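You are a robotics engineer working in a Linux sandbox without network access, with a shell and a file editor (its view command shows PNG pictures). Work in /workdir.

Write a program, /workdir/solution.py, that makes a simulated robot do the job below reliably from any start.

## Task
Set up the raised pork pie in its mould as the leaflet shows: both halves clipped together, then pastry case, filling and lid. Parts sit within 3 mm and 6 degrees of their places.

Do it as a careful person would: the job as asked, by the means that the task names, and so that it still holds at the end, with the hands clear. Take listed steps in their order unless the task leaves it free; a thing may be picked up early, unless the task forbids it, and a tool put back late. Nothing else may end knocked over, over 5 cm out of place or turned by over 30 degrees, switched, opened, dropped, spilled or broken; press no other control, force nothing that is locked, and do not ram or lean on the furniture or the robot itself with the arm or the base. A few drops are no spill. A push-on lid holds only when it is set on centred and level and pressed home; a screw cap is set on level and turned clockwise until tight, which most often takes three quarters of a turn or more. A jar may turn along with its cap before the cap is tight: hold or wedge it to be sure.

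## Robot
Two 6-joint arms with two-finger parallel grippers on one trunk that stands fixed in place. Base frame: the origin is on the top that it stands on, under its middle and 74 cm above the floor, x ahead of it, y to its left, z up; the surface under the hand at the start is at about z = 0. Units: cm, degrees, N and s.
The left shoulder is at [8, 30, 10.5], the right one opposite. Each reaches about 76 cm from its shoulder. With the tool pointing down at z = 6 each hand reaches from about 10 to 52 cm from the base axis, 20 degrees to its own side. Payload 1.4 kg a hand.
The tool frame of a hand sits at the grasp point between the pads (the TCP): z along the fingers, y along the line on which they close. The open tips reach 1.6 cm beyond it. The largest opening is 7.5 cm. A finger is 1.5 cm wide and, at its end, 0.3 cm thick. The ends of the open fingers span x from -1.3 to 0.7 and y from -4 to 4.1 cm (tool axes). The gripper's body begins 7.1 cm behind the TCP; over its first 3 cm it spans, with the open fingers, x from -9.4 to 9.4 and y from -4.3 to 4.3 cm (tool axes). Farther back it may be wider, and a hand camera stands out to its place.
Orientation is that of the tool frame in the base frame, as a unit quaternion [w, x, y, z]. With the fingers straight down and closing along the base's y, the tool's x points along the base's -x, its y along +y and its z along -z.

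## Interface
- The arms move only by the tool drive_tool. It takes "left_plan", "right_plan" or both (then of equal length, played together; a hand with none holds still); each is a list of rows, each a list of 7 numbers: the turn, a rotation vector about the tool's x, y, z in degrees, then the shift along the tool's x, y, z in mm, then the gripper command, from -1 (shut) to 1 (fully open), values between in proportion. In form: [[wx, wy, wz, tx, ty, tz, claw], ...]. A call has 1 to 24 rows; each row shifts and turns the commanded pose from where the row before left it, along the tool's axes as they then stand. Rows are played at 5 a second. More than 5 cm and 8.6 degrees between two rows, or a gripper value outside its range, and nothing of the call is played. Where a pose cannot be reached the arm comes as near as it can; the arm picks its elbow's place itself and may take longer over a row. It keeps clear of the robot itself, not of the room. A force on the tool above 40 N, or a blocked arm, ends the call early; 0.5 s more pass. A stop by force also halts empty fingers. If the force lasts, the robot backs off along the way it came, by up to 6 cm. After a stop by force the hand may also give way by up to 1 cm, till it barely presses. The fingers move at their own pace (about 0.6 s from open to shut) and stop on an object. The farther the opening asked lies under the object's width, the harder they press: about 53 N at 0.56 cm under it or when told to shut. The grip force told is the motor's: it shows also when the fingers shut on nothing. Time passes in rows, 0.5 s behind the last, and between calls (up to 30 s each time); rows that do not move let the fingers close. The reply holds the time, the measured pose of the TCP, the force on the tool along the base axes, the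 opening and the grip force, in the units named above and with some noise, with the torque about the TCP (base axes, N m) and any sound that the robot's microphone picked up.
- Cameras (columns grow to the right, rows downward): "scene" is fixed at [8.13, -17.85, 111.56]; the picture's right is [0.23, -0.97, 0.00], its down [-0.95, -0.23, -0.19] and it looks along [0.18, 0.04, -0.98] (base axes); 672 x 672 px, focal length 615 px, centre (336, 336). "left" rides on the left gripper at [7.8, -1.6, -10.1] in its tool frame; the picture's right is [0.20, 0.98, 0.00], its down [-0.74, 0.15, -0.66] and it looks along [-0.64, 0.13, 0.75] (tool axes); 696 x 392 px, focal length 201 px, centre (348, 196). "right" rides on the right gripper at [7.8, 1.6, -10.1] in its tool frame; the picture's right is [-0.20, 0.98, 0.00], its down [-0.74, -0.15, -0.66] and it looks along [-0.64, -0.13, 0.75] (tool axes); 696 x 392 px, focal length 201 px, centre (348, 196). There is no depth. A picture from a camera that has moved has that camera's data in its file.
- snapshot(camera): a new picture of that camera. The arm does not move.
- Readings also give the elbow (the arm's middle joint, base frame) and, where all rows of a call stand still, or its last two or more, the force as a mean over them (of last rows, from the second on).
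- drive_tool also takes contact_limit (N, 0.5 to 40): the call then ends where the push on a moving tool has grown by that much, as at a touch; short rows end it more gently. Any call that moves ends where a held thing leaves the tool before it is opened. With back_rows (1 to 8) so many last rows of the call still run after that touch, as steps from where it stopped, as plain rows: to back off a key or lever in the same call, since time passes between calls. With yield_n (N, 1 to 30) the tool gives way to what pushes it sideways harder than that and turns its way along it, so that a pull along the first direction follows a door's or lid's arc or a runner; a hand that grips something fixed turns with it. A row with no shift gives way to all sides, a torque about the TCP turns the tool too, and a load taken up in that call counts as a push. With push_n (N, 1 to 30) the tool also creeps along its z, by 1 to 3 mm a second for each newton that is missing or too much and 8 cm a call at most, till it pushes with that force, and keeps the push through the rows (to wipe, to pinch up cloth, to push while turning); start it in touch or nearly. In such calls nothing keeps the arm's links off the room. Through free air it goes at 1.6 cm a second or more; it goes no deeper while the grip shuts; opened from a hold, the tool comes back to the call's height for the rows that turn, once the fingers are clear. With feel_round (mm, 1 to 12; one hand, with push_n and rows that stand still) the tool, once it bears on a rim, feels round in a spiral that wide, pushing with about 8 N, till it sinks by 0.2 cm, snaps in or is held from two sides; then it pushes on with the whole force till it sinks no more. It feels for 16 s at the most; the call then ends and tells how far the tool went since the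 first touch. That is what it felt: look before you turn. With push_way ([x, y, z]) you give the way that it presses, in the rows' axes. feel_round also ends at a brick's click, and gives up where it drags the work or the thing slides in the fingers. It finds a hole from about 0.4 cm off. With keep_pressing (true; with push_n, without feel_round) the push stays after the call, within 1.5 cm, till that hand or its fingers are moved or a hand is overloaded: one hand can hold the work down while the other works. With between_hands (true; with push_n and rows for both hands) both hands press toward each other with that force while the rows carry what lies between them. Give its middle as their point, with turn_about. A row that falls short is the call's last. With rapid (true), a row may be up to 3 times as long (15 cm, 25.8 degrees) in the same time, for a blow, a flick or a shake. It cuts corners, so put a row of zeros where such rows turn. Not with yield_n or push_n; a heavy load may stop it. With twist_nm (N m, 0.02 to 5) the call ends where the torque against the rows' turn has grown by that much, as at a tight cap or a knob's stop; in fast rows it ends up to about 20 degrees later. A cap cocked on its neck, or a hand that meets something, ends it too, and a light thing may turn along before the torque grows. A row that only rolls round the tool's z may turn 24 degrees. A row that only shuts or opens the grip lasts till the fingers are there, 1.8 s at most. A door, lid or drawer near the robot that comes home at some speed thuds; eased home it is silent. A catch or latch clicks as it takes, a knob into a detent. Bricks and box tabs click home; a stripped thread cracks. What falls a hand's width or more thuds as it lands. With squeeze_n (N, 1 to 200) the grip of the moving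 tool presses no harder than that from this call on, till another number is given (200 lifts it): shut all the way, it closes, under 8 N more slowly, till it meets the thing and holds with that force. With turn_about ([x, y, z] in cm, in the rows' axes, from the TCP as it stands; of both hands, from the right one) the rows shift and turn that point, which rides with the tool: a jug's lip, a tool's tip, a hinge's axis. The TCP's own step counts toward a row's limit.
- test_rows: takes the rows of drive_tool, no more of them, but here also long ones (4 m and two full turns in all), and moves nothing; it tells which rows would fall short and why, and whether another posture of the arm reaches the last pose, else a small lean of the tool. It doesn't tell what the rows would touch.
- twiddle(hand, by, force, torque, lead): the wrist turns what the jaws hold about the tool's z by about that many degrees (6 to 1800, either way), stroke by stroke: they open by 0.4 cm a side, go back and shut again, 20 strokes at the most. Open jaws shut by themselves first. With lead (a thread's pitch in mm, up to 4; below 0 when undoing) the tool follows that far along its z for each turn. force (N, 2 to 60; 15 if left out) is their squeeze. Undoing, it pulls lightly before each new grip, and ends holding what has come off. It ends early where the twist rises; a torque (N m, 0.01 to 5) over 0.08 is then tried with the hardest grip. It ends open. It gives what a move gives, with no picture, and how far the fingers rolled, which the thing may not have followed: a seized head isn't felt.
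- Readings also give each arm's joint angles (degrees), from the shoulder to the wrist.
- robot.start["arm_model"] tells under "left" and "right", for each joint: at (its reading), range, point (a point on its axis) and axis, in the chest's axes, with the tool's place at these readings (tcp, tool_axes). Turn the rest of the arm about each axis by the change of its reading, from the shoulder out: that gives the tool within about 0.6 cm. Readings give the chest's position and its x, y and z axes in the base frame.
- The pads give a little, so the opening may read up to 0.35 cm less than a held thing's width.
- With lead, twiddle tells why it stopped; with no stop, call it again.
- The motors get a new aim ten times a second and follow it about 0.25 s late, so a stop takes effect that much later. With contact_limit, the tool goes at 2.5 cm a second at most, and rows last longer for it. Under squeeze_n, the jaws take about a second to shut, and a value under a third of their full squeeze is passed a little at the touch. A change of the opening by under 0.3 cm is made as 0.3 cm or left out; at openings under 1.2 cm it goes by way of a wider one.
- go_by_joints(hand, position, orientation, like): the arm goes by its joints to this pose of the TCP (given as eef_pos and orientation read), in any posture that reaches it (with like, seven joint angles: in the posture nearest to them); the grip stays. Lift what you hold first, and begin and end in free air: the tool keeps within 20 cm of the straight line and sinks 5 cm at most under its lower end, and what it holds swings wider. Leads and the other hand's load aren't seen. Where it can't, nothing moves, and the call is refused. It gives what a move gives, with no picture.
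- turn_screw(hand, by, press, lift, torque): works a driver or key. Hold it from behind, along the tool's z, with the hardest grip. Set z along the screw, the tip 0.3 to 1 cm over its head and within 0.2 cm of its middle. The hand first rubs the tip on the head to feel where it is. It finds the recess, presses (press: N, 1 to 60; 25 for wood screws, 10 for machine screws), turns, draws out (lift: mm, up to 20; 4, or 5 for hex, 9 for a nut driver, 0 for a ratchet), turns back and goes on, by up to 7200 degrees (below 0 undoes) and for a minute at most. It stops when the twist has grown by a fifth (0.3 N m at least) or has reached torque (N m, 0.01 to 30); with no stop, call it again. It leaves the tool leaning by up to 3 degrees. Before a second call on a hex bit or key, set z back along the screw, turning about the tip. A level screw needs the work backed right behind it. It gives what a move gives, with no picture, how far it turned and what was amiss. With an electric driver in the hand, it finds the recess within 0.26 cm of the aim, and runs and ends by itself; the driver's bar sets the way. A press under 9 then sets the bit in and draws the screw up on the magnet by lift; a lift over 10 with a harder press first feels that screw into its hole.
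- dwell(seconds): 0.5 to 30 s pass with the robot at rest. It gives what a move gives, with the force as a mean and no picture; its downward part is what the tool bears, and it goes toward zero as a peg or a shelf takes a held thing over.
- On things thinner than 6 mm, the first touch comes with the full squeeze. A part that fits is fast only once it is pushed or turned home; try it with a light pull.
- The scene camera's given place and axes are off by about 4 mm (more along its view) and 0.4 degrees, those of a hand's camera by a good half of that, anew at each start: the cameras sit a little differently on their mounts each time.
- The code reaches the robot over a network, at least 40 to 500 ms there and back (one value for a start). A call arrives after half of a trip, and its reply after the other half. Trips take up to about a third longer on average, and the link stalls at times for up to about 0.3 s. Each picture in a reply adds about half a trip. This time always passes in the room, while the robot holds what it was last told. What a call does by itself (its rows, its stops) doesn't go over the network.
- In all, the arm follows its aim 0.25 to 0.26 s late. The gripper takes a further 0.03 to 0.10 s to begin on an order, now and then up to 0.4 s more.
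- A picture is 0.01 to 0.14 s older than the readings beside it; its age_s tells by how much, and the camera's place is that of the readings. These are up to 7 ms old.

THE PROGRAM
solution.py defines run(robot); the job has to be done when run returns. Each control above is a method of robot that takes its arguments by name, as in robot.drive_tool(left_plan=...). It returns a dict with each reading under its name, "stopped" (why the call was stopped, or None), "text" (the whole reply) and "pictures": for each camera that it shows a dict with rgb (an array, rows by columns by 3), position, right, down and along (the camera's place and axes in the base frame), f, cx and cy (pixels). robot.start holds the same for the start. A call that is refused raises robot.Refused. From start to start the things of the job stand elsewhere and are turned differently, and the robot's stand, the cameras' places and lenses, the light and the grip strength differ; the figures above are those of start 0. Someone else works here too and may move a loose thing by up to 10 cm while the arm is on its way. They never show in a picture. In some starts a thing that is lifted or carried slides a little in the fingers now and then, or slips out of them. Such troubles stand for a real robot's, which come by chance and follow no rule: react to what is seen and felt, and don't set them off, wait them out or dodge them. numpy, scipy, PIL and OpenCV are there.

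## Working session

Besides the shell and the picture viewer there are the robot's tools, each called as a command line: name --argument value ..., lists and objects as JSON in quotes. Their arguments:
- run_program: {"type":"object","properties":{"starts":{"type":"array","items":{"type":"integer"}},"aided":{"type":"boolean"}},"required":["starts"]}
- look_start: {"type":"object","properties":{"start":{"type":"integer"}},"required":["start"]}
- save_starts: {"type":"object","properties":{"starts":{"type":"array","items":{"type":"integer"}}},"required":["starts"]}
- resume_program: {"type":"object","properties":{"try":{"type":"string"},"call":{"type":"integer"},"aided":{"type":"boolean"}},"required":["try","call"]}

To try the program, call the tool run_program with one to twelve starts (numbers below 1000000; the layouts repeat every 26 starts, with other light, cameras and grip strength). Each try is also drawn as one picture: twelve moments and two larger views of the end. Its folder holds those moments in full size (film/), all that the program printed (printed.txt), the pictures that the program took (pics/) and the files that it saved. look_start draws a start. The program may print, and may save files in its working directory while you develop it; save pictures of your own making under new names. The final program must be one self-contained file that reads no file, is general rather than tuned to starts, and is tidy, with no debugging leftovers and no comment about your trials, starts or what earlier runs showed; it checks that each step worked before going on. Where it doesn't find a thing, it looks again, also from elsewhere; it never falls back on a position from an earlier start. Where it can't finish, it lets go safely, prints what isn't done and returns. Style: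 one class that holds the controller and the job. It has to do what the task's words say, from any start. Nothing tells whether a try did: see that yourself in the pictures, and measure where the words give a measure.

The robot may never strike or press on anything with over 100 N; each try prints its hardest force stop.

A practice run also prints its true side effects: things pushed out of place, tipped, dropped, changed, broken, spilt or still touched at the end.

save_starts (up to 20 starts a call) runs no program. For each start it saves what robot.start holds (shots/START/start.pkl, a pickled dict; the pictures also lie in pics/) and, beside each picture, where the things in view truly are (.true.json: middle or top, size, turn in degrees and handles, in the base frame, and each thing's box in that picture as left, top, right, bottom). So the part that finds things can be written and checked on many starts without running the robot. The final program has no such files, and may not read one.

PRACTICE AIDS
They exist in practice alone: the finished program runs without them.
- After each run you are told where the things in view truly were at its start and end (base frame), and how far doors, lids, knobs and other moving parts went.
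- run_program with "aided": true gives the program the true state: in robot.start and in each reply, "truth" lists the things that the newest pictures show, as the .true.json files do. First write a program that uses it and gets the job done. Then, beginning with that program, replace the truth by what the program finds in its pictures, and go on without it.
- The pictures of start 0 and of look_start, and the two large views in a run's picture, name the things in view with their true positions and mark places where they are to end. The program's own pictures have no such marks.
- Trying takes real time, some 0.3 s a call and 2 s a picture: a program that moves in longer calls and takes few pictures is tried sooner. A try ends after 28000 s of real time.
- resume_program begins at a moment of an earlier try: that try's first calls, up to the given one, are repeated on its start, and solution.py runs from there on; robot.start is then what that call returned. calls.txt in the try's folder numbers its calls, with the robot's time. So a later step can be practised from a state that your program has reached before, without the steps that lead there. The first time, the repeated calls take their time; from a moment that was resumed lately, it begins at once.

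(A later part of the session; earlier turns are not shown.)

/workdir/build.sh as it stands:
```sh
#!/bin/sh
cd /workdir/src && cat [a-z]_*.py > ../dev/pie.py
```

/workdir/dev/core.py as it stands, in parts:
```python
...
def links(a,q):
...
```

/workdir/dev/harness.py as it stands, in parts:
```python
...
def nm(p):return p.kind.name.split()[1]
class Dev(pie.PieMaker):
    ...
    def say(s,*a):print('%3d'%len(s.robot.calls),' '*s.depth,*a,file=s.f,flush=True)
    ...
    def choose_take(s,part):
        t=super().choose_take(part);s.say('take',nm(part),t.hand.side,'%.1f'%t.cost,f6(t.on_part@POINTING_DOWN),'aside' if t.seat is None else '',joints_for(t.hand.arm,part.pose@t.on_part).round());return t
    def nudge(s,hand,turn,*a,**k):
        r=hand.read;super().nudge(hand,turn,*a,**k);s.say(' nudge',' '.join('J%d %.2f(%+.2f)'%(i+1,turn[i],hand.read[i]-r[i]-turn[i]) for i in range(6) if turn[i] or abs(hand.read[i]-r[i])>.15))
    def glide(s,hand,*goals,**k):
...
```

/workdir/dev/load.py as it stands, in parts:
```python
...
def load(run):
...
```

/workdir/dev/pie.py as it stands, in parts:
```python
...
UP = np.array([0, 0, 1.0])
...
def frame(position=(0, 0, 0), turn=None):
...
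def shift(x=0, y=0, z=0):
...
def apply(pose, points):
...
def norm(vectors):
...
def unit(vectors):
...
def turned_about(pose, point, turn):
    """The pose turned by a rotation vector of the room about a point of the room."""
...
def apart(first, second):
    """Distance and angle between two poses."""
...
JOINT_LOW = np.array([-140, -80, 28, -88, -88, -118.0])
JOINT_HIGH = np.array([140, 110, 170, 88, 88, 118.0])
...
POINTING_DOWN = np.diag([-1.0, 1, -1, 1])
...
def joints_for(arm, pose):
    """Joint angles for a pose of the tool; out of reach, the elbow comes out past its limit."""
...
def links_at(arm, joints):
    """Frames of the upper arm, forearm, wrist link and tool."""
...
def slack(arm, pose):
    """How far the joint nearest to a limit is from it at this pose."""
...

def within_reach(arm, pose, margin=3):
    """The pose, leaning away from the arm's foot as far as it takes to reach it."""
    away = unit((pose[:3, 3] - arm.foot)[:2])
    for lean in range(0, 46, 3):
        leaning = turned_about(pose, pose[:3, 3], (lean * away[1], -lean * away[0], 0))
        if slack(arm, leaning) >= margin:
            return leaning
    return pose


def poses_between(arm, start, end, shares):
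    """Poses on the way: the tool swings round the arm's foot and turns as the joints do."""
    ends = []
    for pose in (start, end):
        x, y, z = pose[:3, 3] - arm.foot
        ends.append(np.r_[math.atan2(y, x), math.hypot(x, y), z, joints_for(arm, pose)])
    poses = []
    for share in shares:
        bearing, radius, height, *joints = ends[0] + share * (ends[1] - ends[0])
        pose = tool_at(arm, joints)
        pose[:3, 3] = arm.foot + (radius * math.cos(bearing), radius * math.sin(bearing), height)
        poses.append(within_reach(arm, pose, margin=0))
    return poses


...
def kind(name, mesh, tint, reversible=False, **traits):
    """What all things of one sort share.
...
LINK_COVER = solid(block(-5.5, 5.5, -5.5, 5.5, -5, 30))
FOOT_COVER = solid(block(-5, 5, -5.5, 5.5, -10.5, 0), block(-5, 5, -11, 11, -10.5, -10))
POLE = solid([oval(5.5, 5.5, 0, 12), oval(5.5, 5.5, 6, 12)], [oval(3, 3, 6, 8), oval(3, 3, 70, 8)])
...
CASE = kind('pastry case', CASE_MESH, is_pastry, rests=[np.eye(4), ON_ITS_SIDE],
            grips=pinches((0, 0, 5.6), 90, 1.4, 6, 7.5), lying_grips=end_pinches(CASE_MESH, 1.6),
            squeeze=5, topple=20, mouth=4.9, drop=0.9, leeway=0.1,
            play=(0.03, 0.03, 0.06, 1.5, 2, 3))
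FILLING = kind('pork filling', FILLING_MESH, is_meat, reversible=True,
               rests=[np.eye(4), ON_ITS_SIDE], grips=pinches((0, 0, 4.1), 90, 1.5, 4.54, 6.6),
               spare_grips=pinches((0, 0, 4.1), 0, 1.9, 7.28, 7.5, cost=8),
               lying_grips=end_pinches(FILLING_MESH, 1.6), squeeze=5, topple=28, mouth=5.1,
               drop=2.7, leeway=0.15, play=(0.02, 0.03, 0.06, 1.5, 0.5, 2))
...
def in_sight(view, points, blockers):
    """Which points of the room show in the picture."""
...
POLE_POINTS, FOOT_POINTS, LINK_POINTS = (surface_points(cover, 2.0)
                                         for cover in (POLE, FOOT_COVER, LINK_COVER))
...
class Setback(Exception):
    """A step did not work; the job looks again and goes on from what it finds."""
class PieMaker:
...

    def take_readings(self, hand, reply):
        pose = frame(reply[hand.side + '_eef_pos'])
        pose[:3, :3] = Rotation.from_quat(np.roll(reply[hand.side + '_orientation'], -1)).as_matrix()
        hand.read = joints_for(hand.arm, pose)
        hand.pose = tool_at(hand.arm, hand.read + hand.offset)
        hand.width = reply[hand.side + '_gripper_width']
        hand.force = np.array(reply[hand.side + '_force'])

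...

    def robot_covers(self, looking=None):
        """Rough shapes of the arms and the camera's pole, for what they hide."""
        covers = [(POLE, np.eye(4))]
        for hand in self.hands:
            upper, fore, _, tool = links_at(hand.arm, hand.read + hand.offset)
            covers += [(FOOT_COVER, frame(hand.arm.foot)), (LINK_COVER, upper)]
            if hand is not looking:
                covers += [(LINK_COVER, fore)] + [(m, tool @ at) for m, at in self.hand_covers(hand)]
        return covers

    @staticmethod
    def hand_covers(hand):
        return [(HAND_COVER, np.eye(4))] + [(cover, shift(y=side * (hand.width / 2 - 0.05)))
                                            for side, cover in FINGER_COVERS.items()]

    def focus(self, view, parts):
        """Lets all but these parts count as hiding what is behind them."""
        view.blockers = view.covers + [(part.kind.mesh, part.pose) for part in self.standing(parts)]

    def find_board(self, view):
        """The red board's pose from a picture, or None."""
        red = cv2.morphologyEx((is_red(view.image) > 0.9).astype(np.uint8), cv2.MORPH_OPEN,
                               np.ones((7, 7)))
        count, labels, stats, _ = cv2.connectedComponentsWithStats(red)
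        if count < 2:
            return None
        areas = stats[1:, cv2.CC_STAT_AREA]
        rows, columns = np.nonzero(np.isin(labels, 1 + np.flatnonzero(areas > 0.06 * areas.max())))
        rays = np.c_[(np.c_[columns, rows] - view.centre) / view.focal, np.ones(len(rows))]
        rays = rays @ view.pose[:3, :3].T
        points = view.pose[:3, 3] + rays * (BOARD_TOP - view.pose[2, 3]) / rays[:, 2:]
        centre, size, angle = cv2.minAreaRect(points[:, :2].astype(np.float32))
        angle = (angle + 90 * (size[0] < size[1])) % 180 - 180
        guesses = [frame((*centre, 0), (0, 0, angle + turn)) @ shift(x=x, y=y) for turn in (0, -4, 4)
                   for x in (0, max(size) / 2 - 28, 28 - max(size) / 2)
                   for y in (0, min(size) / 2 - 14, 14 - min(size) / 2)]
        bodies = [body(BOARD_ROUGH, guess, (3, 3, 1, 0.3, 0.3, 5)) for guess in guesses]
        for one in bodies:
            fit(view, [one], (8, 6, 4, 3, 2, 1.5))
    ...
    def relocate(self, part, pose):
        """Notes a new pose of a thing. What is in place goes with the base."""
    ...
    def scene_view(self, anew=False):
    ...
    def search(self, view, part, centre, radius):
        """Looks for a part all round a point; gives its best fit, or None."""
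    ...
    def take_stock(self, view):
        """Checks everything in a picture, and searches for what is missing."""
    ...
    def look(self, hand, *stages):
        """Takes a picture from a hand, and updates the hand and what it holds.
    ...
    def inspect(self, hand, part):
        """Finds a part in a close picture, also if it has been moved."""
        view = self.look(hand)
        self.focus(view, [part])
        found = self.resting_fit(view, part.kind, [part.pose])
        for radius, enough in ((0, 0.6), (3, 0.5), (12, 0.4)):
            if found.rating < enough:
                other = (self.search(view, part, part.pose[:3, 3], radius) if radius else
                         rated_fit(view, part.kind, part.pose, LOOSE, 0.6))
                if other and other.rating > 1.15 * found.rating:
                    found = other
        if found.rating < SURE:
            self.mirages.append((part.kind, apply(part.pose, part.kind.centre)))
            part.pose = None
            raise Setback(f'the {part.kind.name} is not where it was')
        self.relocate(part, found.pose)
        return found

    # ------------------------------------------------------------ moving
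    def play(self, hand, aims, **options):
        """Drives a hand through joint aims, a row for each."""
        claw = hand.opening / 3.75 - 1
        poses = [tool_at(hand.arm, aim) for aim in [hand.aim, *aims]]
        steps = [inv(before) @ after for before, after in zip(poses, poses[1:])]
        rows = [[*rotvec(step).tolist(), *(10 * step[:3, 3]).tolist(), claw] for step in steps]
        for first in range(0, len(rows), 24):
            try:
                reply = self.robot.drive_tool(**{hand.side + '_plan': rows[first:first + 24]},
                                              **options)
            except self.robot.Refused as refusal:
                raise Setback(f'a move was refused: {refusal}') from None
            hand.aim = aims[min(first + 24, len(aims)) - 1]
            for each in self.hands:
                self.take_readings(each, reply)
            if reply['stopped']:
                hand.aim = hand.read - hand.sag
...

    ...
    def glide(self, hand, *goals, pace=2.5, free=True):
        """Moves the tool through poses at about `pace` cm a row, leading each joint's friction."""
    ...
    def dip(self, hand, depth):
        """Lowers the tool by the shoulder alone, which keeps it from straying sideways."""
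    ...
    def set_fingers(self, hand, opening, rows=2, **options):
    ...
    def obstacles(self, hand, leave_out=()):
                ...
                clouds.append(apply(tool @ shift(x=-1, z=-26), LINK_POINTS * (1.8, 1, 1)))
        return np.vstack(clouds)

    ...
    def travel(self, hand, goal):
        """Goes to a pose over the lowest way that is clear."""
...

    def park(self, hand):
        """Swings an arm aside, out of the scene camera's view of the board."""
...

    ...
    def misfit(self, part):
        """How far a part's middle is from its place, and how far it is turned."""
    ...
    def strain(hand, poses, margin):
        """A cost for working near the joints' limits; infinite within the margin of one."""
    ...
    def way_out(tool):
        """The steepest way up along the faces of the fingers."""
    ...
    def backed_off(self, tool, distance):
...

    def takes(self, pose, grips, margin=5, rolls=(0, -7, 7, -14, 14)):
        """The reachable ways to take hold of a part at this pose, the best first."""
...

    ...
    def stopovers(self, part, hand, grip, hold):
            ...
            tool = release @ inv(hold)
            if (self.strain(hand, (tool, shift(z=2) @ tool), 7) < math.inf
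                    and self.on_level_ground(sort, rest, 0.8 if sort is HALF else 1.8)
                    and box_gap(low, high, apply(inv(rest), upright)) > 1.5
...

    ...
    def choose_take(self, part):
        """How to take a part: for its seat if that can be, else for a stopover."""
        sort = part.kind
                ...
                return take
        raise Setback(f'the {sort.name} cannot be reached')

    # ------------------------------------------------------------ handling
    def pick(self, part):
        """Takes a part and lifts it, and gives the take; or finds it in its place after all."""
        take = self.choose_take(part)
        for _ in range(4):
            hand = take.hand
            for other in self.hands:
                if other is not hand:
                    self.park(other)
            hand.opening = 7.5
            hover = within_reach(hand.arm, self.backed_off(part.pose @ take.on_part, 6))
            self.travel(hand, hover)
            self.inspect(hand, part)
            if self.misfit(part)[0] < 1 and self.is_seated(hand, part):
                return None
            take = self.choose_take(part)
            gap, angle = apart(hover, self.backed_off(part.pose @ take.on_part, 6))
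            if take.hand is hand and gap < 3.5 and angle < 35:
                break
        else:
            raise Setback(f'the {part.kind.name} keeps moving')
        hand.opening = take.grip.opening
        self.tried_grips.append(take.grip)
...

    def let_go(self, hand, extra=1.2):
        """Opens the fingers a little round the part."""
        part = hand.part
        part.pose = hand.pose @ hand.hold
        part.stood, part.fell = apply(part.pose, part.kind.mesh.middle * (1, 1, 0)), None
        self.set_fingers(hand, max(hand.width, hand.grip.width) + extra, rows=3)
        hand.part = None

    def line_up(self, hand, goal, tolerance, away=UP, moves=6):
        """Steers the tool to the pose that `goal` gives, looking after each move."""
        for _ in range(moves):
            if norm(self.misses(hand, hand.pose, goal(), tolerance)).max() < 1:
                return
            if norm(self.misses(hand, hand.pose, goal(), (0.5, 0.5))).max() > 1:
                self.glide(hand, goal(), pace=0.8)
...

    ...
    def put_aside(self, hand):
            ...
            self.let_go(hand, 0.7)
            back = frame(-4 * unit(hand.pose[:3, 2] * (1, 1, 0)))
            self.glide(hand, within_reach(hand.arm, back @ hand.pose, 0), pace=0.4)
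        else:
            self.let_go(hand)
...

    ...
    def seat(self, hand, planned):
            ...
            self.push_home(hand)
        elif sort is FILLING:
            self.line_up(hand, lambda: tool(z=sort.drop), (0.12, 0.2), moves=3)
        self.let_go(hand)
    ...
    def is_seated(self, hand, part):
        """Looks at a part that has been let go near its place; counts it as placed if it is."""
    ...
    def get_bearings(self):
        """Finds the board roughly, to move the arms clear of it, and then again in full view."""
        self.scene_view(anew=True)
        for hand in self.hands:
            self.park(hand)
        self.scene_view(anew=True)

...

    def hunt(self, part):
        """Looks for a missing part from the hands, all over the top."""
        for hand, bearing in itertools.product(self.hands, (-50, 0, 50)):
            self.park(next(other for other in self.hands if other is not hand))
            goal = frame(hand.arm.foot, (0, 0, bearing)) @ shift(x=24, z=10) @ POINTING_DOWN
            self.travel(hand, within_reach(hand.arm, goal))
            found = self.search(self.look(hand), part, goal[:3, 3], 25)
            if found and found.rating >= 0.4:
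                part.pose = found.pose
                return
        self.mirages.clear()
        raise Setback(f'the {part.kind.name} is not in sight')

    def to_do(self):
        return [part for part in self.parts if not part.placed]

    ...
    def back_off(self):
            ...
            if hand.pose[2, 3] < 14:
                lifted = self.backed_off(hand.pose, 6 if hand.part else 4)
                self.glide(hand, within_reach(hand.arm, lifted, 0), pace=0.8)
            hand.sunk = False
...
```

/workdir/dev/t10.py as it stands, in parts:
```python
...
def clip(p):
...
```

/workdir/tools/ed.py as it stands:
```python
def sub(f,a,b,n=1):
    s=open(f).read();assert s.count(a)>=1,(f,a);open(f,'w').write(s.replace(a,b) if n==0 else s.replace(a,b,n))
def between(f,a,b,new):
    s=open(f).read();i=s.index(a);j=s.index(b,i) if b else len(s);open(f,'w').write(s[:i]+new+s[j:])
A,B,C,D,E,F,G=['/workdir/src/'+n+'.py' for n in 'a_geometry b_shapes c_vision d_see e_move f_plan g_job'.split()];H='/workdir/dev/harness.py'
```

View /workdir/runs/023_start2/ov/007.jpg

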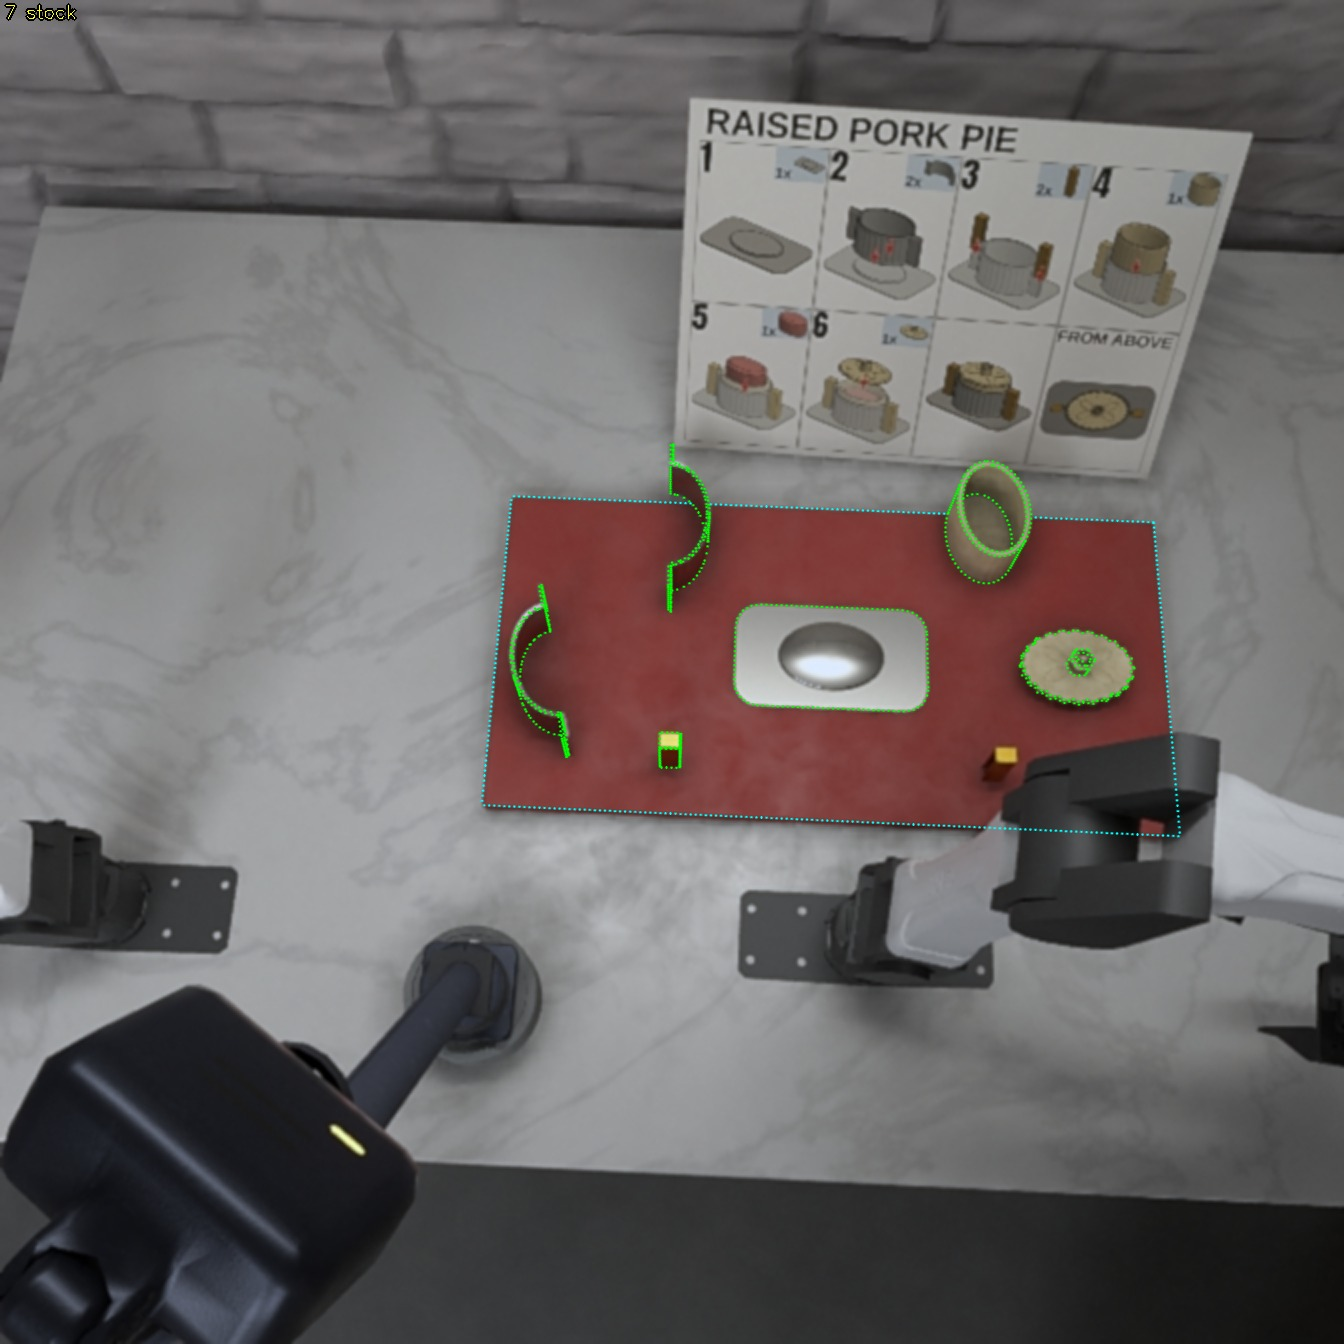

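```bash
cd /workdir && python3 - <<E
import pickle,numpy as np
s=pickle.load(open('shots/0/start.pkl','rb'))
print(s['arm_model']['left']['range'],s['arm_model']['right']['range'])
for i in range(40):
    s=pickle.load(open(f'shots/{i}/start.pkl','rb'))
    print(i,np.round(s['pictures']['scene']['position']),np.round(s['left_eef_pos']),np.round(s['right_eef_pos']),end=' | ' if i%2==0 else '\n')
E
cat dev/t_plan.py; cat dev/dbg.py
```

```text
[[-148.0, 173.0], [-88.0, 118.0], [0.0, 0.0], [2.0, 175.0], [-88.0, 88.0], [2.0, 178.0], [-118.0, 118.0]] [[-148.0, 173.0], [-88.0, 118.0], [0.0, 0.0], [2.0, 175.0], [-88.0, 88.0], [2.0, 178.0], [-118.0, 118.0]]
0 [  8. -18. 112.] [40. 30. 11.] [ 19. -63.  12.] | 1 [  4.   1. 102.] [39. 30. 11.] [ 40. -30.  12.]
2 [-12. -15. 108.] [40. 30. 12.] [ 19. -63.  11.] | 3 [-36.  54. 106.] [40. 29. 11.] [ 40. -30.  12.]
4 [ -0. -21. 110.] [40. 30. 11.] [ 19. -63.  12.] | 5 [ -5.   4. 113.] [40. 29. 10.] [ 40. -30.  12.]
6 [ -1. -14. 135.] [40. 30. 11.] [ 40. -30.  12.] | 7 [ 10.  -5. 102.] [40. 30. 11.] [ 40. -29.  12.]
8 [-6. 50. 77.] [40. 30. 11.] [ 19. -63.  12.] | 9 [  6.   7. 100.] [40. 30. 12.] [ 40. -30.  12.]
10 [ -1.  -6. 112.] [40. 30. 11.] [ 19. -63.  12.] | 11 [  3.   5. 111.] [39. 30. 11.] [ 19. -63.  12.]
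12 [-43.  55. 102.] [40. 30. 11.] [ 40. -30.  12.] | 13 [ -4.   7. 109.] [40. 30. 11.] [ 19. -63.  12.]
14 [-13. -13. 108.] [40. 30. 11.] [ 19. -63.  12.] | 15 [-5.  2. 98.] [40. 29. 11.] [ 40. -30.  12.]
16 [  1.   3. 116.] [40. 30. 11.] [ 19. -63.  12.] | 17 [  4.   2. 100.] [39. 30. 11.] [ 40. -30.  12.]
18 [11. 19. 98.] [40. 30. 12.] [ 40. -30.  13.] | 19 [  5.   1. 100.] [40. 30. 11.] [ 40. -30.  12.]
20 [-13.  -4. 113.] [40. 30. 11.] [ 19. -63.  12.] | 21 [13. 22. 98.] [40. 30. 11.] [ 39. -30.  12.]
22 [ -1. -40. 106.] [40. 30. 11.] [ 19. -63.  12.] | 23 [  0.   1. 100.] [40. 30. 11.] [ 40. -29.  12.]
24 [ -1.   0. 108.] [40. 30. 11.] [ 19. -63.  12.] | 25 [  3. -40. 110.] [40. 29. 12.] [ 16. -54.  12.]
26 [  6.  10. 107.] [40. 30. 11.] [ 19. -63.  12.] | 27 [-8. -9. 98.] [39. 30. 11.] [ 40. -30.  12.]
28 [ -0.  -8. 111.] [40. 30. 12.] [ 19. -63.  11.] | 29 [ -3. -39. 139.] [40. 29. 11.] [ 40. -30.  12.]
30 [  8.  13. 107.] [40. 29. 11.] [ 19. -63.  12.] | 31 [-18.   6. 146.] [40. 29. 10.] [ 40. -30.  12.]
32 [  8.  -3. 102.] [40. 30. 11.] [ 40. -30.  12.] | 33 [ 9. 17. 99.] [40. 30. 11.] [ 40. -29.  12.]
34 [-5. 40. 88.] [40. 30. 11.] [ 19. -63.  12.] | 35 [ 15.  19. 100.] [40. 30. 12.] [ 40. -30.  12.]
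36 [  2.   5. 111.] [40. 30. 11.] [ 19. -63.  12.] | 37 [ -1.  15. 107.] [39. 30. 11.] [ 19. -63.  12.]
38 [-99. 109. 149.] [40. 30. 11.] [ 40. -30.  12.] | 39 [  2.  -7. 113.] [40. 30. 11.] [ 19. -63.  12.]
import sys,pickle,json,time,glob
from dbg import *
class Fake:
    def __init__(s,st):s.start=st
def truth_pose(kind,t,board):
    R=spin(z=t['yaw']);c=np.array(t['centre']);mid=kind.mesh.middle.copy()
    if kind is LID:mid[2]=1.4
    if t['tilt']>55: R=R@spin(x=90)
    elif t['tilt']>3:
        l=apply(inv(board),c);d=np.array([np.sign(l[0]),0,0]) if abs(l[0])-28>abs(l[1])-14 else np.array([0,np.sign(l[1]),0]);d=board[:3,:3]@d
        R=frame(turn=np.cross([0,0,1],d)*t['tilt'])@R
    return frame(c)@R@frame(-mid)
def world(s):
    st=pickle.load(open(f'../shots/{s}/start.pkl','rb'));th=json.load(open(f'../shots/{s}/pics/000_scene.true.json'))['things']
    m=PieMaker(Fake(st));lid=[t for t in th if 'lid' in t['name']][0]['centre'];m.board=frame((lid[0]+.5,lid[1]+20,0),(0,0,-90));m.base.pose=m.board@shift(z=1.5)
    for p in m.parts:
        t=[t for t in th if t['name']==p.kind.name][0];th.remove(t);p.pose=truth_pose(p.kind,t,m.board)
        if 3<t['tilt']<55:
            c=[m.at_rest(p.kind,frame((dx,dy,0))@p.pose) for dx in(-.3,0,.3) for dy in(-.3,0,.3)];p.pose=min(c,key=lambda q:abs(tilt(q)-t['tilt']))
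    for h in m.hands:
        b=math.copysign(100,h.arm.foot[1]);h.pose=frame(h.arm.foot,(0,0,b))@shift(x=27,z=6)@POINTING_DOWN;h.read=joints_for(h.arm,h.pose)
    return m
if __name__=='__main__':
  for s in map(int,sys.argv[1:]):
    m=world(s);out=[];t=time.time()
    for p in m.parts:
        for k in range(3):
            try:w=m.choose_take(p)
            except Setback as e:out.append(p.kind.name.split()[1]+' FAIL');p.pose=m.seats(p)[0];break
            out.append(f"{p.kind.name.split()[1]}:{w.hand.side[0]}{w.cost:.0f}"+('*' if w.seat is None else ''))
            if w.seat is not None:p.pose=w.seat;break
            p.pose=levelled(m.good_stopover(p,w.hand,w.grip,inv(w.grip.pose)),1.5)
        p.placed=True
    print(s,'%.0fs'%(time.time()-t),*out,flush=True)
from pie import *
from PIL import Image
np.set_printoptions(precision=2,suppress=True,linewidth=200)
def draw(v,items,sc=2,box=None,text=''):
    im=cv2.resize(np.clip(v.image,0,255).astype(np.uint8),None,fx=sc,fy=sc,interpolation=cv2.INTER_CUBIC)
    for m,T,*col in items:
        P,D=outline(v,m,T,2.5);P=apply(T,P);P=P[in_sight(v,P,[(a,b) for a,b,*_ in items if b is not T])]
        for q in (pixels_of(v,apply(inv(v.pose),P))+.5)*sc-.5:
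            cv2.circle(im,(int(round(q[0]*16)),int(round(q[1]*16))),10 if sc<4 else 18,col[0] if col else (0,255,0),-1,cv2.LINE_AA,4)
    if box is not None: im=np.ascontiguousarray(im[int(box[1]*sc):int(box[3]*sc),int(box[0]*sc):int(box[2]*sc)])
    if text:cv2.putText(im,text,(4,18),0,.6,(0,0,0),4);cv2.putText(im,text,(4,18),0,.6,(255,255,0),1)
    return im
def sheet(ims,cols,out):
    H=max(i.shape[0] for i in ims);W=max(i.shape[1] for i in ims)
    S=np.zeros((H*((len(ims)+cols-1)//cols),W*cols,3),np.uint8)
    for k,i in enumerate(ims):S[k//cols*H:k//cols*H+i.shape[0],k%cols*W:k%cols*W+i.shape[1]]=i
    Image.fromarray(S).save(out)
def vs_truth(m,part,things,rel=True):
    """position error (cm, board-relative), yaw error, (tilt, true tilt)"""
    b=[t for t in things if 'board' in t['name']]
    A=frame((*b[0]['centre'][:2],0),(0,0,b[0]['yaw']))@inv(m.board) if b else np.eye(4)
    b=[t for t in things if 'base' in t['name']]
    if rel and b and part.kind is not BASE and m.base.pose is not None and norm((part.pose-m.base.pose)[:2,3])<9:
        A=frame((*b[0]['centre'][:2],1.5),(0,0,b[0]['yaw']))@inv(m.base.pose)
    P=A@part.pose;mid=part.kind.mesh.middle.copy()
    if part.kind is LID:mid[2]=1.4
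    c=apply(P,mid);ts=[t for t in things if t['name']==part.kind.name]
    if not ts:return None
    t=min(ts,key=lambda t:norm(c-t['centre']));per=360 if part.kind in(HALF,CLIP) and t['tilt']<60 else 180
    return c-t['centre'],(heading(P)-t['yaw']+per/2)%per-per/2,(round(tilt(P)),t['tilt'])
def true_on_base(T):
    b=[t for t in T or [] if t['name']=='mould base']
    if not b:return ''
    B=inv(frame((*b[0]['centre'][:2],1.5),(0,0,b[0]['yaw'])));out=[]
    for t in T:
        n=t['name'].split()[1];c=apply(B,t['centre'])
        if n in('base','prep') or abs(c[0])>8 or abs(c[1])>4.5:continue
        want={'half':(0,1.65,2.9),'clip':(6.15,0,3.1),'case':(0,0,3.5),'filling':(0,0,3.25),'lid':(0,0,7.0)}[n]
        d=c-np.array(want)*(np.sign(c[0]) or 1,np.sign(c[1]) or 1,1)
        out.append('%s(%.2g %.2g %.1f %d/%d)'%(n[:3],*d.round(2)+0.,(t['yaw']-b[0]['yaw']+90)%180-90,t['tilt']))
    return ' '.join(out)
```

```bash
cd /workdir && PYTHONPATH=tools python3 - <<'E'
from ed import *
between(A,'def within_reach','def poses_between','''def within_reach(arm, pose, margin=3):
    """The pose, leaning away from the arm's foot as far as it takes to reach it."""
    turret = math.radians(joints_for(arm, pose)[0])
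    axis = np.array([math.sin(turret), -math.cos(turret), 0])
    for lean in range(0, 46, 3):
        leaning = turned_about(pose, pose[:3, 3], lean * axis)
        if slack(arm, leaning) >= margin:
            return leaning
    return pose


''')
sub(E,'''        claw = hand.opening / 3.75 - 1
''','''        aims, claw = np.clip(aims, JOINT_LOW + 1, JOINT_HIGH - 1), hand.opening / 3.75 - 1
''')
between(E,'    def park(self, hand):',None,'''    @staticmethod
    def beside_foot(hand, bearing):
        """A pose high over the top, swung outward from straight ahead by the bearing."""
        turn = (0, 0, bearing * np.sign(hand.arm.foot[1]))
        return frame(hand.arm.foot, turn) @ shift(x=27, z=6) @ POINTING_DOWN

    def choose_berth(self, hand, view):
        """Finds where a parked arm hides least of the top from the scene camera."""
        spots = apply(self.board, [(x, y, 2) for x in range(-36, 37, 3) for y in range(-21, 22, 3)])

        def merit(bearing):
            covers = self.arm_covers(hand, joints_for(hand.arm, self.beside_foot(hand, bearing)))
            return in_sight(view, spots, covers).sum() - 0.01 * bearing

        hand.berth = self.beside_foot(hand, max((100, 115, 130), key=merit))

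    def park(self, hand):
        if apart(hand.pose, hand.berth)[0] > 5:
            self.travel(hand, hand.berth)

''')
between(D,'    def robot_covers','    @staticmethod\n    def hand_covers','''    def robot_covers(self, looking=None):
        """Rough shapes of the arms and the camera's pole, for what they hide."""
        covers = [(POLE, np.eye(4))]
        for hand in self.hands:
            covers += self.arm_covers(hand, hand.read + hand.offset)[:2 if hand is looking else None]
        return covers

    def arm_covers(self, hand, joints):
        upper, fore, _, tool = links_at(hand.arm, joints)
        return ([(FOOT_COVER, frame(hand.arm.foot)), (LINK_COVER, upper), (LINK_COVER, fore)]
                + [(mesh, tool @ at) for mesh, at in self.hand_covers(hand)])

''')
sub(G,'''        self.scene_view(anew=True)
        for hand in self.hands:
            self.park(hand)
''','''        view = self.scene_view(anew=True)
        for hand in self.hands:
            self.choose_berth(hand, view)
            self.park(hand)
''')
# letting go
between(G,'    def let_go','    def line_up','''    def let_go(self, hand, extra=1.2):
        """Opens the fingers a little round the part; higher up, if a rim is in their way."""
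        part = hand.part
        part.pose = hand.pose @ hand.hold
        part.stood, part.fell = apply(part.pose, part.kind.mesh.middle * (1, 1, 0)), None
        hand.part, opening = None, min(max(hand.width, hand.grip.width) + extra, 7.5)
        self.set_fingers(hand, opening, rows=3)
        for _ in range(3):
            if hand.width < opening - 0.35:
                self.set_fingers(hand, hand.width - 0.4, rows=3)
                self.dip(hand, -0.6)
                self.set_fingers(hand, opening, rows=3)

''')
sub(G,'''        elif sort is FILLING:
            self.line_up(''','''        elif sort in (CASE, FILLING):
            self.line_up(''')
sub(B,'mouth=4.9, drop=0.9','mouth=4.9, drop=1.1')
# retreat from a part held by its ends
sub(G,'''            back = frame(-4 * unit(hand.pose[:3, 2] * (1, 1, 0)))
            self.glide(hand, within_reach(hand.arm, back @ hand.pose, 0), pace=0.4)
''','''            self.glide(hand, within_reach(hand.arm, self.drawn_back(hand.pose), 0), pace=0.4)
''')
sub(F,'''    def takes(self''','''    @staticmethod
    def drawn_back(tool):
        """A tool that lies on its side, drawn level off what it has held."""
        return frame(-4 * unit(tool[:3, 2] * (1, 1, 0))) @ tool

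    def takes(self''')
sub(F,'''            if (self.strain(hand, (tool, shift(z=2) @ tool), 7) < math.inf
''','''            leaving = shift(z=2) @ (self.drawn_back(tool) if by_its_ends else tool)
            if (self.strain(hand, (tool, shift(z=2) @ tool), 7) < math.inf
                    and slack(hand.arm, leaving) > 2
''')
sub(G,'''                lifted = self.backed_off(hand.pose, 6 if hand.part else 4)
''','''                way = UP if abs(hand.pose[2, 1]) > 0.6 else self.way_out(hand.pose)
                lifted = frame((6 if hand.part else 4) * way) @ hand.pose
''')
# a part that seems out of reach gets a close look first
sub(F,'''        """How to take a part: for its seat if that can be, else for a stopover."""''','''        """How to take a part: for its seat if that can be, else for a stopover; or None."""''')
sub(F,'''        raise Setback(f'the {sort.name} cannot be reached')
''','''        return None

    def lookout(self, part, take):
        """The hand to look at a part with, and its pose: over the take, if there is one."""
        if take:
            hand, pose = take.hand, self.backed_off(part.pose @ take.on_part, 6)
        else:
            centre = apply(part.pose, part.kind.centre)
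            hand = min(self.hands, key=lambda hand: norm(centre - hand.arm.foot))
            x, y, _ = centre - hand.arm.foot
            pose = (frame(hand.arm.foot, (0, 0, math.degrees(math.atan2(y, x))))
                    @ shift(x=np.clip(math.hypot(x, y), 20, 52), z=2) @ POINTING_DOWN)
        return hand, within_reach(hand.arm, pose)
''')
between(G,'''        take = self.choose_take(part)
        for _ in range(4):''','''        else:
            raise Setback(f'the {part.kind.name} keeps moving')''','''        take = self.choose_take(part)
        for _ in range(4):
            hand, hover = self.lookout(part, take)
            self.park(self.other(hand))
            hand.opening = 7.5
            self.travel(hand, hover)
            self.inspect(hand, part)
            if self.misfit(part)[0] < 1 and self.is_seated(hand, part):
                return None
            take = self.choose_take(part)
            if not take:
                self.give_up_on(part, 'cannot be reached')
            gap, angle = apart(hover, self.lookout(part, take)[1])
            if take.hand is hand and gap < 3.5 and angle < 35:
                break
''')
sub(D,'''            self.mirages.append((part.kind, apply(part.pose, part.kind.centre)))
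            part.pose = None
            raise Setback(f'the {part.kind.name} is not where it was')
        self.relocate(part, found.pose)
        return found
''','''            self.give_up_on(part, 'is not where it was')
        self.relocate(part, found.pose)
        return found

    def give_up_on(self, part, reason):
        """Drops what was taken for a part, so that the next search looks elsewhere first."""
        self.mirages.append((part.kind, apply(part.pose, part.kind.centre)))
        part.pose = None
        raise Setback(f'the {part.kind.name} {reason}')

''')
sub(D,'''    def take_readings''','''    def other(self, hand):
        return self.hands[hand is self.hands[0]]

    def take_readings''')
between(G,'    def hunt(self, part):','    def to_do','''    def hunt(self, part):
        """Looks for a missing part with the arms elsewhere: from above, and from the hands."""
        for hand, bearing in itertools.product(self.hands, (50, 0, -50)):
            self.park(self.other(hand))
            self.travel(hand, within_reach(hand.arm, shift(z=4) @ self.beside_foot(hand, bearing)))
            self.take_stock(self.scene_view())
            if part.pose is None:
                found = self.search(self.look(hand), part, hand.pose[:3, 3], 25)
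                part.pose = found.pose if found and found.rating >= 0.4 else None
            if part.pose is not None:
                return
        self.mirages.clear()
        raise Setback(f'the {part.kind.name} is not in sight')

''')
between(E,'''        for each in self.hands:
            if each is not hand:''','        return np.vstack(clouds)','''        other = self.other(hand)
        *links, tool = links_at(other.arm, other.read + other.offset)
        clouds += [apply(link, LINK_POINTS) for link in links[:2]] + [other.arm.foot + FOOT_POINTS]
        clouds.append(apply(tool @ shift(x=-1, z=-26), LINK_POINTS * (1.8, 1, 1)))
''')
sub(H,"t=super().choose_take(part);s.say(","t=super().choose_take(part)\n        if not t:s.say('take',nm(part),'NONE');return t\n        s.say(")
sub('/workdir/dev/t_plan.py',"""            try:w=m.choose_take(p)
            except Setback as e:out""","""            w=m.choose_take(p)
            if not w:out""")
E
./build.sh; cd dev; export OMP_NUM_THREADS=1; (python3 t_plan.py 0 2 20 21 22 > /tmp/a.txt &) ; python3 t_plan.py 23 24 25 16; sleep 20; cat /tmp/a.txt
```

```text
23 0s half:l3 half:l4 clip:r3 clip:r1* clip:l3 case:r3 filling:r1* filling:l3 lid:r2
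24 0s half:r1* half:r2 half:r3 clip:r4 clip:r3 case:r4 filling:r1* filling:r3 lid:r2
25 0s half:r2 half:r2 clip:r4 clip:r3 case:r5 filling:r1* filling:r3 lid:r2
16 0s half:r2 half:r2 clip:r3 clip:r3 case:r4 filling:r16* filling:r3 lid:r2
0 0s half:r2 half:r2 clip:r3 clip:r3 case:r4 filling:r1* filling:r3 lid:r2
2 0s half:r2 half:r2 clip:r4 clip:r3 case:r3 filling:r5* filling:r3 lid:r2
20 0s half:r4 half:r2 clip:r4 clip:r3 case:r4 filling:r2* filling:r3 lid:r2
21 1s half:l1* half:r2 half:r5 clip:r3 clip:r1* clip:l3 case:r4 filling:r1* filling:r3 lid:r2
22 0s half:r2 half:r2 clip:r3 clip:r3 case:r4 filling:r1* filling:r3 lid:r2
```

run_program --starts '[21,16,2,1]' --aided true

```text
start 21: the program ran to its end; ended at 896 s after 363 calls; force stops 0; side effects: none; picture: runs/024_start21/film.png
truly, at the start (base frame, cm): mould half middle [40.7, 24.9, 1.7], turned 168.0 degrees; mould half middle [44.1, 9.3, 4.1], turned -177.0 degrees; mould clip middle [24.5, 6.0, 4.3], turned -90.0 degrees; mould clip middle [24.5, -20.0, 4.3], turned -90.0 degrees; pastry case middle [43.5, -27.0, 4.3], turned -90.0 degrees; pork filling middle [24.2, -14.4, 3.6], turned -3.0 degrees; pastry lid middle [33.5, -27.0, 3.7], turned -90.0 degrees; mould base middle [34.0, -7.0, 1.9], turned -90.0 degrees; red prep board middle [34.0, -7.0, 1.8], turned -90.0 degrees; pork pie leaflet middle [64.7, -11.9, 13.3], turned -95.0 degrees
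truly, at the end (base frame, cm): mould half middle [32.4, -7.0, 4.4], turned 90.0 degrees; mould half middle [35.8, -7.1, 4.4], turned -89.0 degrees; mould clip middle [34.1, -13.2, 4.6], turned -89.0 degrees; mould clip middle [34.1, -0.7, 4.6], turned 89.0 degrees; pastry case middle [34.1, -7.2, 5.0], turned -88.0 degrees; pork filling middle [34.1, -7.4, 4.8], turned 93.0 degrees; pastry lid middle [34.0, -7.1, 8.6], turned -88.0 degrees
The pie is set up.

start 16: the program ran to its end; ended at 686 s after 288 calls; force stops 0; side effects: none; picture: runs/024_start16/film.png
truly, at the start (base frame, cm): mould half middle [35.9, -12.2, 4.1], turned -105.0 degrees; mould half middle [45.6, -17.8, 4.1], turned 80.0 degrees; mould clip middle [24.5, -24.0, 4.3], turned -90.0 degrees; mould clip middle [24.5, -50.0, 4.3], turned -90.0 degrees; pastry case middle [45.3, -56.1, 4.3], turned -174.0 degrees; pork filling middle [46.8, -66.4, 3.1], turned 62.0 degrees; pastry lid middle [33.5, -57.0, 3.7], turned -90.0 degrees; mould base middle [34.0, -37.0, 1.9], turned -90.0 degrees; red prep board middle [34.0, -37.0, 1.8], turned -90.0 degrees
truly, at the end (base frame, cm): mould half middle [32.3, -37.0, 4.4], turned 90.0 degrees; mould half middle [35.7, -37.1, 4.4], turned -90.0 degrees; mould clip middle [33.9, -30.9, 4.6], turned 90.0 degrees; mould clip middle [33.9, -43.1, 4.6], turned -90.0 degrees; pastry case middle [34.1, -37.0, 5.0], turned 91.0 degrees; pastry lid middle [34.1, -37.0, 8.6], turned -89.0 degrees
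Setback: the mould half is 0.3 cm and 0 degrees off its place.
The pie is set up.

start 2: the program ran to its end; ended at 2077 s after 424 calls; force stops 0; side effects: none; picture: runs/024_start2/film.png
truly, at the start (base frame, cm): mould half middle [25.6, -2.9, 4.1], turned 14.0 degrees; mould half middle [39.4, -14.7, 4.1], turned -178.0 degrees; mould clip middle [19.5, -14.0, 4.3], turned -90.0 degrees; mould clip middle [19.5, -40.0, 4.3], turned -90.0 degrees; pastry case middle [40.7, -39.8, 4.3], turned 7.0 degrees; pork filling middle [11.6, -42.1, 2.3], turned 89.0 degrees; pastry lid middle [28.5, -47.0, 3.7], turned -90.0 degrees; mould base middle [29.0, -27.0, 1.9], turned -90.0 degrees; red prep board middle [29.0, -27.0, 1.8], turned -90.0 degrees
truly, at the end (base frame, cm): mould half middle [27.3, -27.1, 4.4], turned 90.0 degrees; mould half middle [30.7, -27.1, 4.4], turned -90.0 degrees; mould clip middle [29.0, -21.0, 4.6], turned 91.0 degrees; mould clip middle [28.9, -33.1, 4.6], turned -90.0 degrees; pastry case middle [29.1, -27.2, 5.0], turned 90.0 degrees; pork filling middle [11.6, -42.1, 2.3], turned 89.0 degrees; pastry lid middle [28.5, -47.0, 3.7], turned -90.0 degrees
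Setback: the mould clip is 0.4 cm and 1 degrees off its place.
Setback: the pork filling cannot be reached.
Setback: the pork filling is not in sight.
Setback: the pork filling cannot be reached.
Setback: the pork filling is not in sight.
Setback: the pork filling cannot be reached.
Setback: the pork filling is not in sight.
Setback: the pork filling cannot be reached.
Setback: the pork filling is not in sight.
Setback: the pork filling cannot be reached.
Setback: the pork filling is not in sight.
Not in place: pork filling, pastry lid.

start 1: the program ran to its end; ended at 969 s after 193 calls; force stops 0; side effects: none; picture: runs/024_start1/film.png
truly, at the start (base frame, cm): mould half middle [26.0, 23.8, 3.9], turned 76.0 degrees; mould half middle [40.5, 0.3, 4.1], turned 128.0 degrees; mould clip middle [19.5, 11.0, 4.3], turned -90.0 degrees; mould clip middle [19.5, -15.0, 4.3], turned -90.0 degrees; pastry case middle [41.2, -16.7, 4.3], turned 64.0 degrees; pork filling middle [37.9, -26.0, 3.6], turned 6.0 degrees; pastry lid middle [28.5, -22.0, 3.7], turned -90.0 degrees; mould base middle [29.0, -2.0, 1.9], turned -90.0 degrees; red prep board middle [29.0, -2.0, 1.8], turned -90.0 degrees; pork pie leaflet middle [57.8, -1.2, 13.3], turned -88.0 degrees
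truly, at the end (base frame, cm): mould half middle [26.0, 23.8, 3.9], turned 76.0 degrees; mould half middle [40.5, 0.3, 4.1], turned 128.0 degrees; mould clip middle [19.5, 11.0, 4.3], turned -90.0 degrees; mould clip middle [19.5, -15.0, 4.3], turned -90.0 degrees; pastry case middle [41.2, -16.7, 4.3], turned 64.0 degrees; pork filling middle [37.9, -26.0, 3.6], turned 6.0 degrees; pastry lid middle [28.5, -22.0, 3.7], turned -90.0 degrees
Setback: the mould half is not where it was.
Setback: the mould half is not where it was.
Setback: the mould half is not where it was.
Setback: the mould half is not where it was.
Setback: the mould half cannot be reached.
Setback: the mould half is not where it was.
Setback: the mould half is not where it was.
Setback: the mould half is not where it was.
Setback: the mould half cannot be reached.
Setback: the mould half is not where it was.
Not in place: mould half, mould half, mould clip, mould clip, pastry case, pork filling, pastry lid.
```

```bash
cd /workdir; tools/sum.sh 024 | uniq | cut -c1-210 | awk '{k=substr($0,5,40)} k!=p{print} {p=k}' | head -90
```

```text
== 024_start1 193 
 7 stock half off (([ -8.11, -21.03, -.75]), 18.630158672222535, (90, 21)) half off (([ .78, -.58, . ]), .6740831758882848, (0, 0)) clip off (([ .86, -.61, -. ]), .6228450952242781, (0, 0)) clip off (([ .96, -.
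 11 SETBACK the mould half is not where it was
 15 stock half off (([ 7.49, 2.63, -1.5 ]), -8.44706034282865, (0, 0)) half off (([ .78, -.58, . ]), .6740831758882848, (0, 0)) clip off (([ .86, -.61, -. ]), .6228450952242781, (0, 0)) clip off (([ .96, -.59, 
 20 SETBACK the mould half is not where it was
 26 stock half off (([ 7.65, 11.24, -1.5 ]), -7.635882065924363, (0, 0)) half off (([ .78, -.58, . ]), .6740831758882848, (0, 0)) clip off (([ .86, -.61, -. ]), .6228450952242781, (0, 0)) clip off (([ .96, -.59
 31 SETBACK the mould half is not where it was
 37 stock half off (([ 7.5 , 13.83, -1.5 ]), -23.549404257811403, (0, 0)) half off (([ .78, -.58, . ]), .6740831758882848, (0, 0)) clip off (([ .86, -.61, -. ]), .6228450952242781, (0, 0)) clip off (([ .96, -.5
 41 SETBACK the mould half is not where it was
 46 stock half MISSING half off (([ .78, -.58, . ]), .6740831758882848, (0, 0)) clip off (([ .86, -.61, -. ]), .6228450952242781, (0, 0)) clip off (([ .96, -.59, -. ]), -.6340073030369808, (0, 0)) case off (([ 
 52 stock half off (([ 4.06, -9.3 , -1.56]), -45.13503789514721, (110, 0))
 55 SETBACK the mould half cannot be reached
 60 stock half MISSING half off (([ .78, -.58, . ]), .6740831758882848, (0, 0)) clip off (([ .86, -.61, -. ]), .6228450952242781, (0, 0)) clip off (([ .96, -.59, -. ]), -.6340073030369808, (0, 0)) case off (([ 
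 66 stock half off (([ -8.85, -16.64, -.75]), 13.599680984557779, (90, 21))
 71 SETBACK the mould half is not where it was
 75 stock half MISSING half off (([ .78, -.58, . ]), .6740831758882848, (0, 0)) clip off (([ .86, -.61, -. ]), .6228450952242781, (0, 0)) clip off (([ .96, -.59, -. ]), -.6340073030369808, (0, 0)) case off (([ 
 81 stock half MISSING
 89 stock half MISSING half off (([ .78, -.58, . ]), .6740831758882848, (0, 0)) clip off (([ .86, -.61, -. ]), .6228450952242781, (0, 0)) clip off (([ .96, -.59, -. ]), -.6340073030369808, (0, 0)) case off (([ 
 92 stock half MISSING
 95 stock half off (([ 6.71, 5.13, -1.5 ]), -65.90696502592347, (0, 0))
 98 SETBACK the mould half is not where it was
104 stock half MISSING half off (([ .78, -.58, . ]), .6740831758882848, (0, 0)) clip off (([ .86, -.61, -. ]), .6228450952242781, (0, 0)) clip off (([ .96, -.59, -. ]), -.6340073030369808, (0, 0)) case off (([ 
110 stock half MISSING
118 stock half MISSING half off (([ .78, -.58, . ]), .6740831758882848, (0, 0)) clip off (([ .86, -.61, -. ]), .6228450952242781, (0, 0)) clip off (([ .96, -.59, -. ]), -.6340073030369808, (0, 0)) case off (([ 
121 stock half MISSING
124 stock half off (([-23.13, -14.69, -.95]), -38.02417135675884, (90, 0))
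130 SETBACK the mould half is not where it was
134 stock half MISSING half off (([ .78, -.58, . ]), .6740831758882848, (0, 0)) clip off (([ .86, -.61, -. ]), .6228450952242781, (0, 0)) clip off (([ .96, -.59, -. ]), -.6340073030369808, (0, 0)) case off (([ 
140 stock half MISSING
148 stock half MISSING half off (([ .78, -.58, . ]), .6740831758882848, (0, 0)) clip off (([ .86, -.61, -. ]), .6228450952242781, (0, 0)) clip off (([ .96, -.59, -. ]), -.6340073030369808, (0, 0)) case off (([ 
151 stock half MISSING
158 SETBACK the mould half cannot be reached
162 stock half MISSING half off (([ .78, -.58, . ]), .6740831758882848, (0, 0)) clip off (([ .86, -.61, -. ]), .6228450952242781, (0, 0)) clip off (([ .96, -.59, -. ]), -.6340073030369808, (0, 0)) case off (([ 
168 stock half MISSING
176 stock half MISSING half off (([ .78, -.58, . ]), .6740831758882848, (0, 0)) clip off (([ .86, -.61, -. ]), .6228450952242781, (0, 0)) clip off (([ .96, -.59, -. ]), -.6340073030369808, (0, 0)) case off (([ 
179 stock half MISSING
182 stock half off (([ 4.81, -7.37, .04]), -55.097719232501305, (32, 0))
188 SETBACK the mould half is not where it was
193 stock half MISSING half off (([ .78, -.58, . ]), .6740831758882848, (0, 0)) clip off (([ .86, -.61, -. ]), .6228450952242781, (0, 0)) clip off (([ .96, -.59, -. ]), -.6340073030369808, (0, 0)) case off (([ 
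== 024_start16 288 
 35 half s.58 .12 1.9 [.01 .11 .30|0 0 1.9] T (0 .05 0 1/0)
 68 SEATED half False s.46 .29 .1 [-.03 .28 .30|0 0 179.9] T (.1 -.05 0 2/0) (0 .25 0 1/0)
 68 SETBACK the mould half is .3 cm and 0 degrees off its place
 76 half s.53 .13 1.2 [-.01 -.13 .30|0 0 -178.8] T (.1 -.05 0 2/0) (0 .25 0 1/0)
120 clip s.56 .03 .4 [-6.12 -.01 .30|0 0 179.6] T (.05 0 0 0/0)
160 clip s.53 .16 1.1 [6.06 -.13 .30|0 0 -1.1] T (.05 -.1 0 0/0) (-.05 -.1 0 1/0)
197 case s.67 .07 1.5 [-.03 .07 .70|0 0 1.5] T (0 .1 0 1/0)
227 stock filling off (([-1. , .38, -.05]), 6.631679591745737, (0, 0))
258 filling s.45 .29 1.1 [.19 .21 1.20|0 0 1.1] T (.1 .2 .1 1/0)
285 lid s.61 .05 .3 [-.04 .03 5.60|0 0 .3] TRUE hal(0 -.05 0 0/0) hal(.1 .05 0 0/0) cli(.05 -.1 0 0/0) cli(-.05 -.1 0 0/0) cas(0 .1 0 1/0) fil(.1 .2 .1 1/0) lid(0 .1 .1 1/0)
== 024_start2 424 
 7 stock filling MISSING
 34 half s.63 .07 .9 [.08 -.04 .30|-.1 -.1 179.1] T (0 -.05 0 0/0)
 38 stock filling MISSING
 71 half s.56 .02 .3 [.03 -.01 .30|0 0 .3] T (0 -.05 0 0/0) (0 -.05 0 0/0)
 75 stock filling MISSING
112 clip s.60 .10 1.2 [-6.05 -.03 .30|-.1 -.1 178.8] T (.15 0 0 1/0)
115 stock filling MISSING
146 SEATED clip False s.49 .37 1.4 [6.52 .02 .30|0 0 -1.4] T (.15 0 0 1/0) (.45 .1 0 1/0)
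146 SETBACK the mould clip is .4 cm and 1 degrees off its place
150 stock filling MISSING
154 SEATED clip False s.49 .44 3.3 [6.59 .07 .30|.1 0 -3.3] T (.15 0 0 1/0) (.45 .1 0 1/0)
183 clip s.54 .12 .1 [6.16 -.12 .30|0 0 -.1] T (.15 0 0 1/0) (-.05 -.2 0 1/0)
186 stock filling MISSING
218 case s.64 .17 .6 [.13 .11 .70|0 0 -179.4] T (.2 .1 0 0/0)
222 stock filling MISSING
234 SETBACK the pork filling cannot be reached
238 stock filling MISSING
259 SETBACK the pork filling is not in sight
262 stock filling MISSING
271 stock filling off (([ 1.23, -1.2 , .37]), -86.5255530123234, (90, 90))
275 SETBACK the pork filling cannot be reached
279 stock filling MISSING
300 SETBACK the pork filling is not in sight
303 stock filling MISSING
312 stock filling off (([ 1.22, -1.2 , .37]), -86.44346251224759, (90, 90))
316 SETBACK the pork filling cannot be reached
320 stock filling MISSING
341 SETBACK the pork filling is not in sight
344 stock filling MISSING
352 stock filling off (([ 1.23, -1.2 , .37]), -86.52221055429214, (90, 90))
356 SETBACK the pork filling cannot be reached
360 stock filling MISSING
381 SETBACK the pork filling is not in sight
384 stock filling MISSING
392 stock filling off (([ 1.22, -1.2 , .37]), -86.43331350255495, (90, 90))
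396 SETBACK the pork filling cannot be reached
400 stock filling MISSING
421 SETBACK the pork filling is not in sight
424 stock filling MISSING
```

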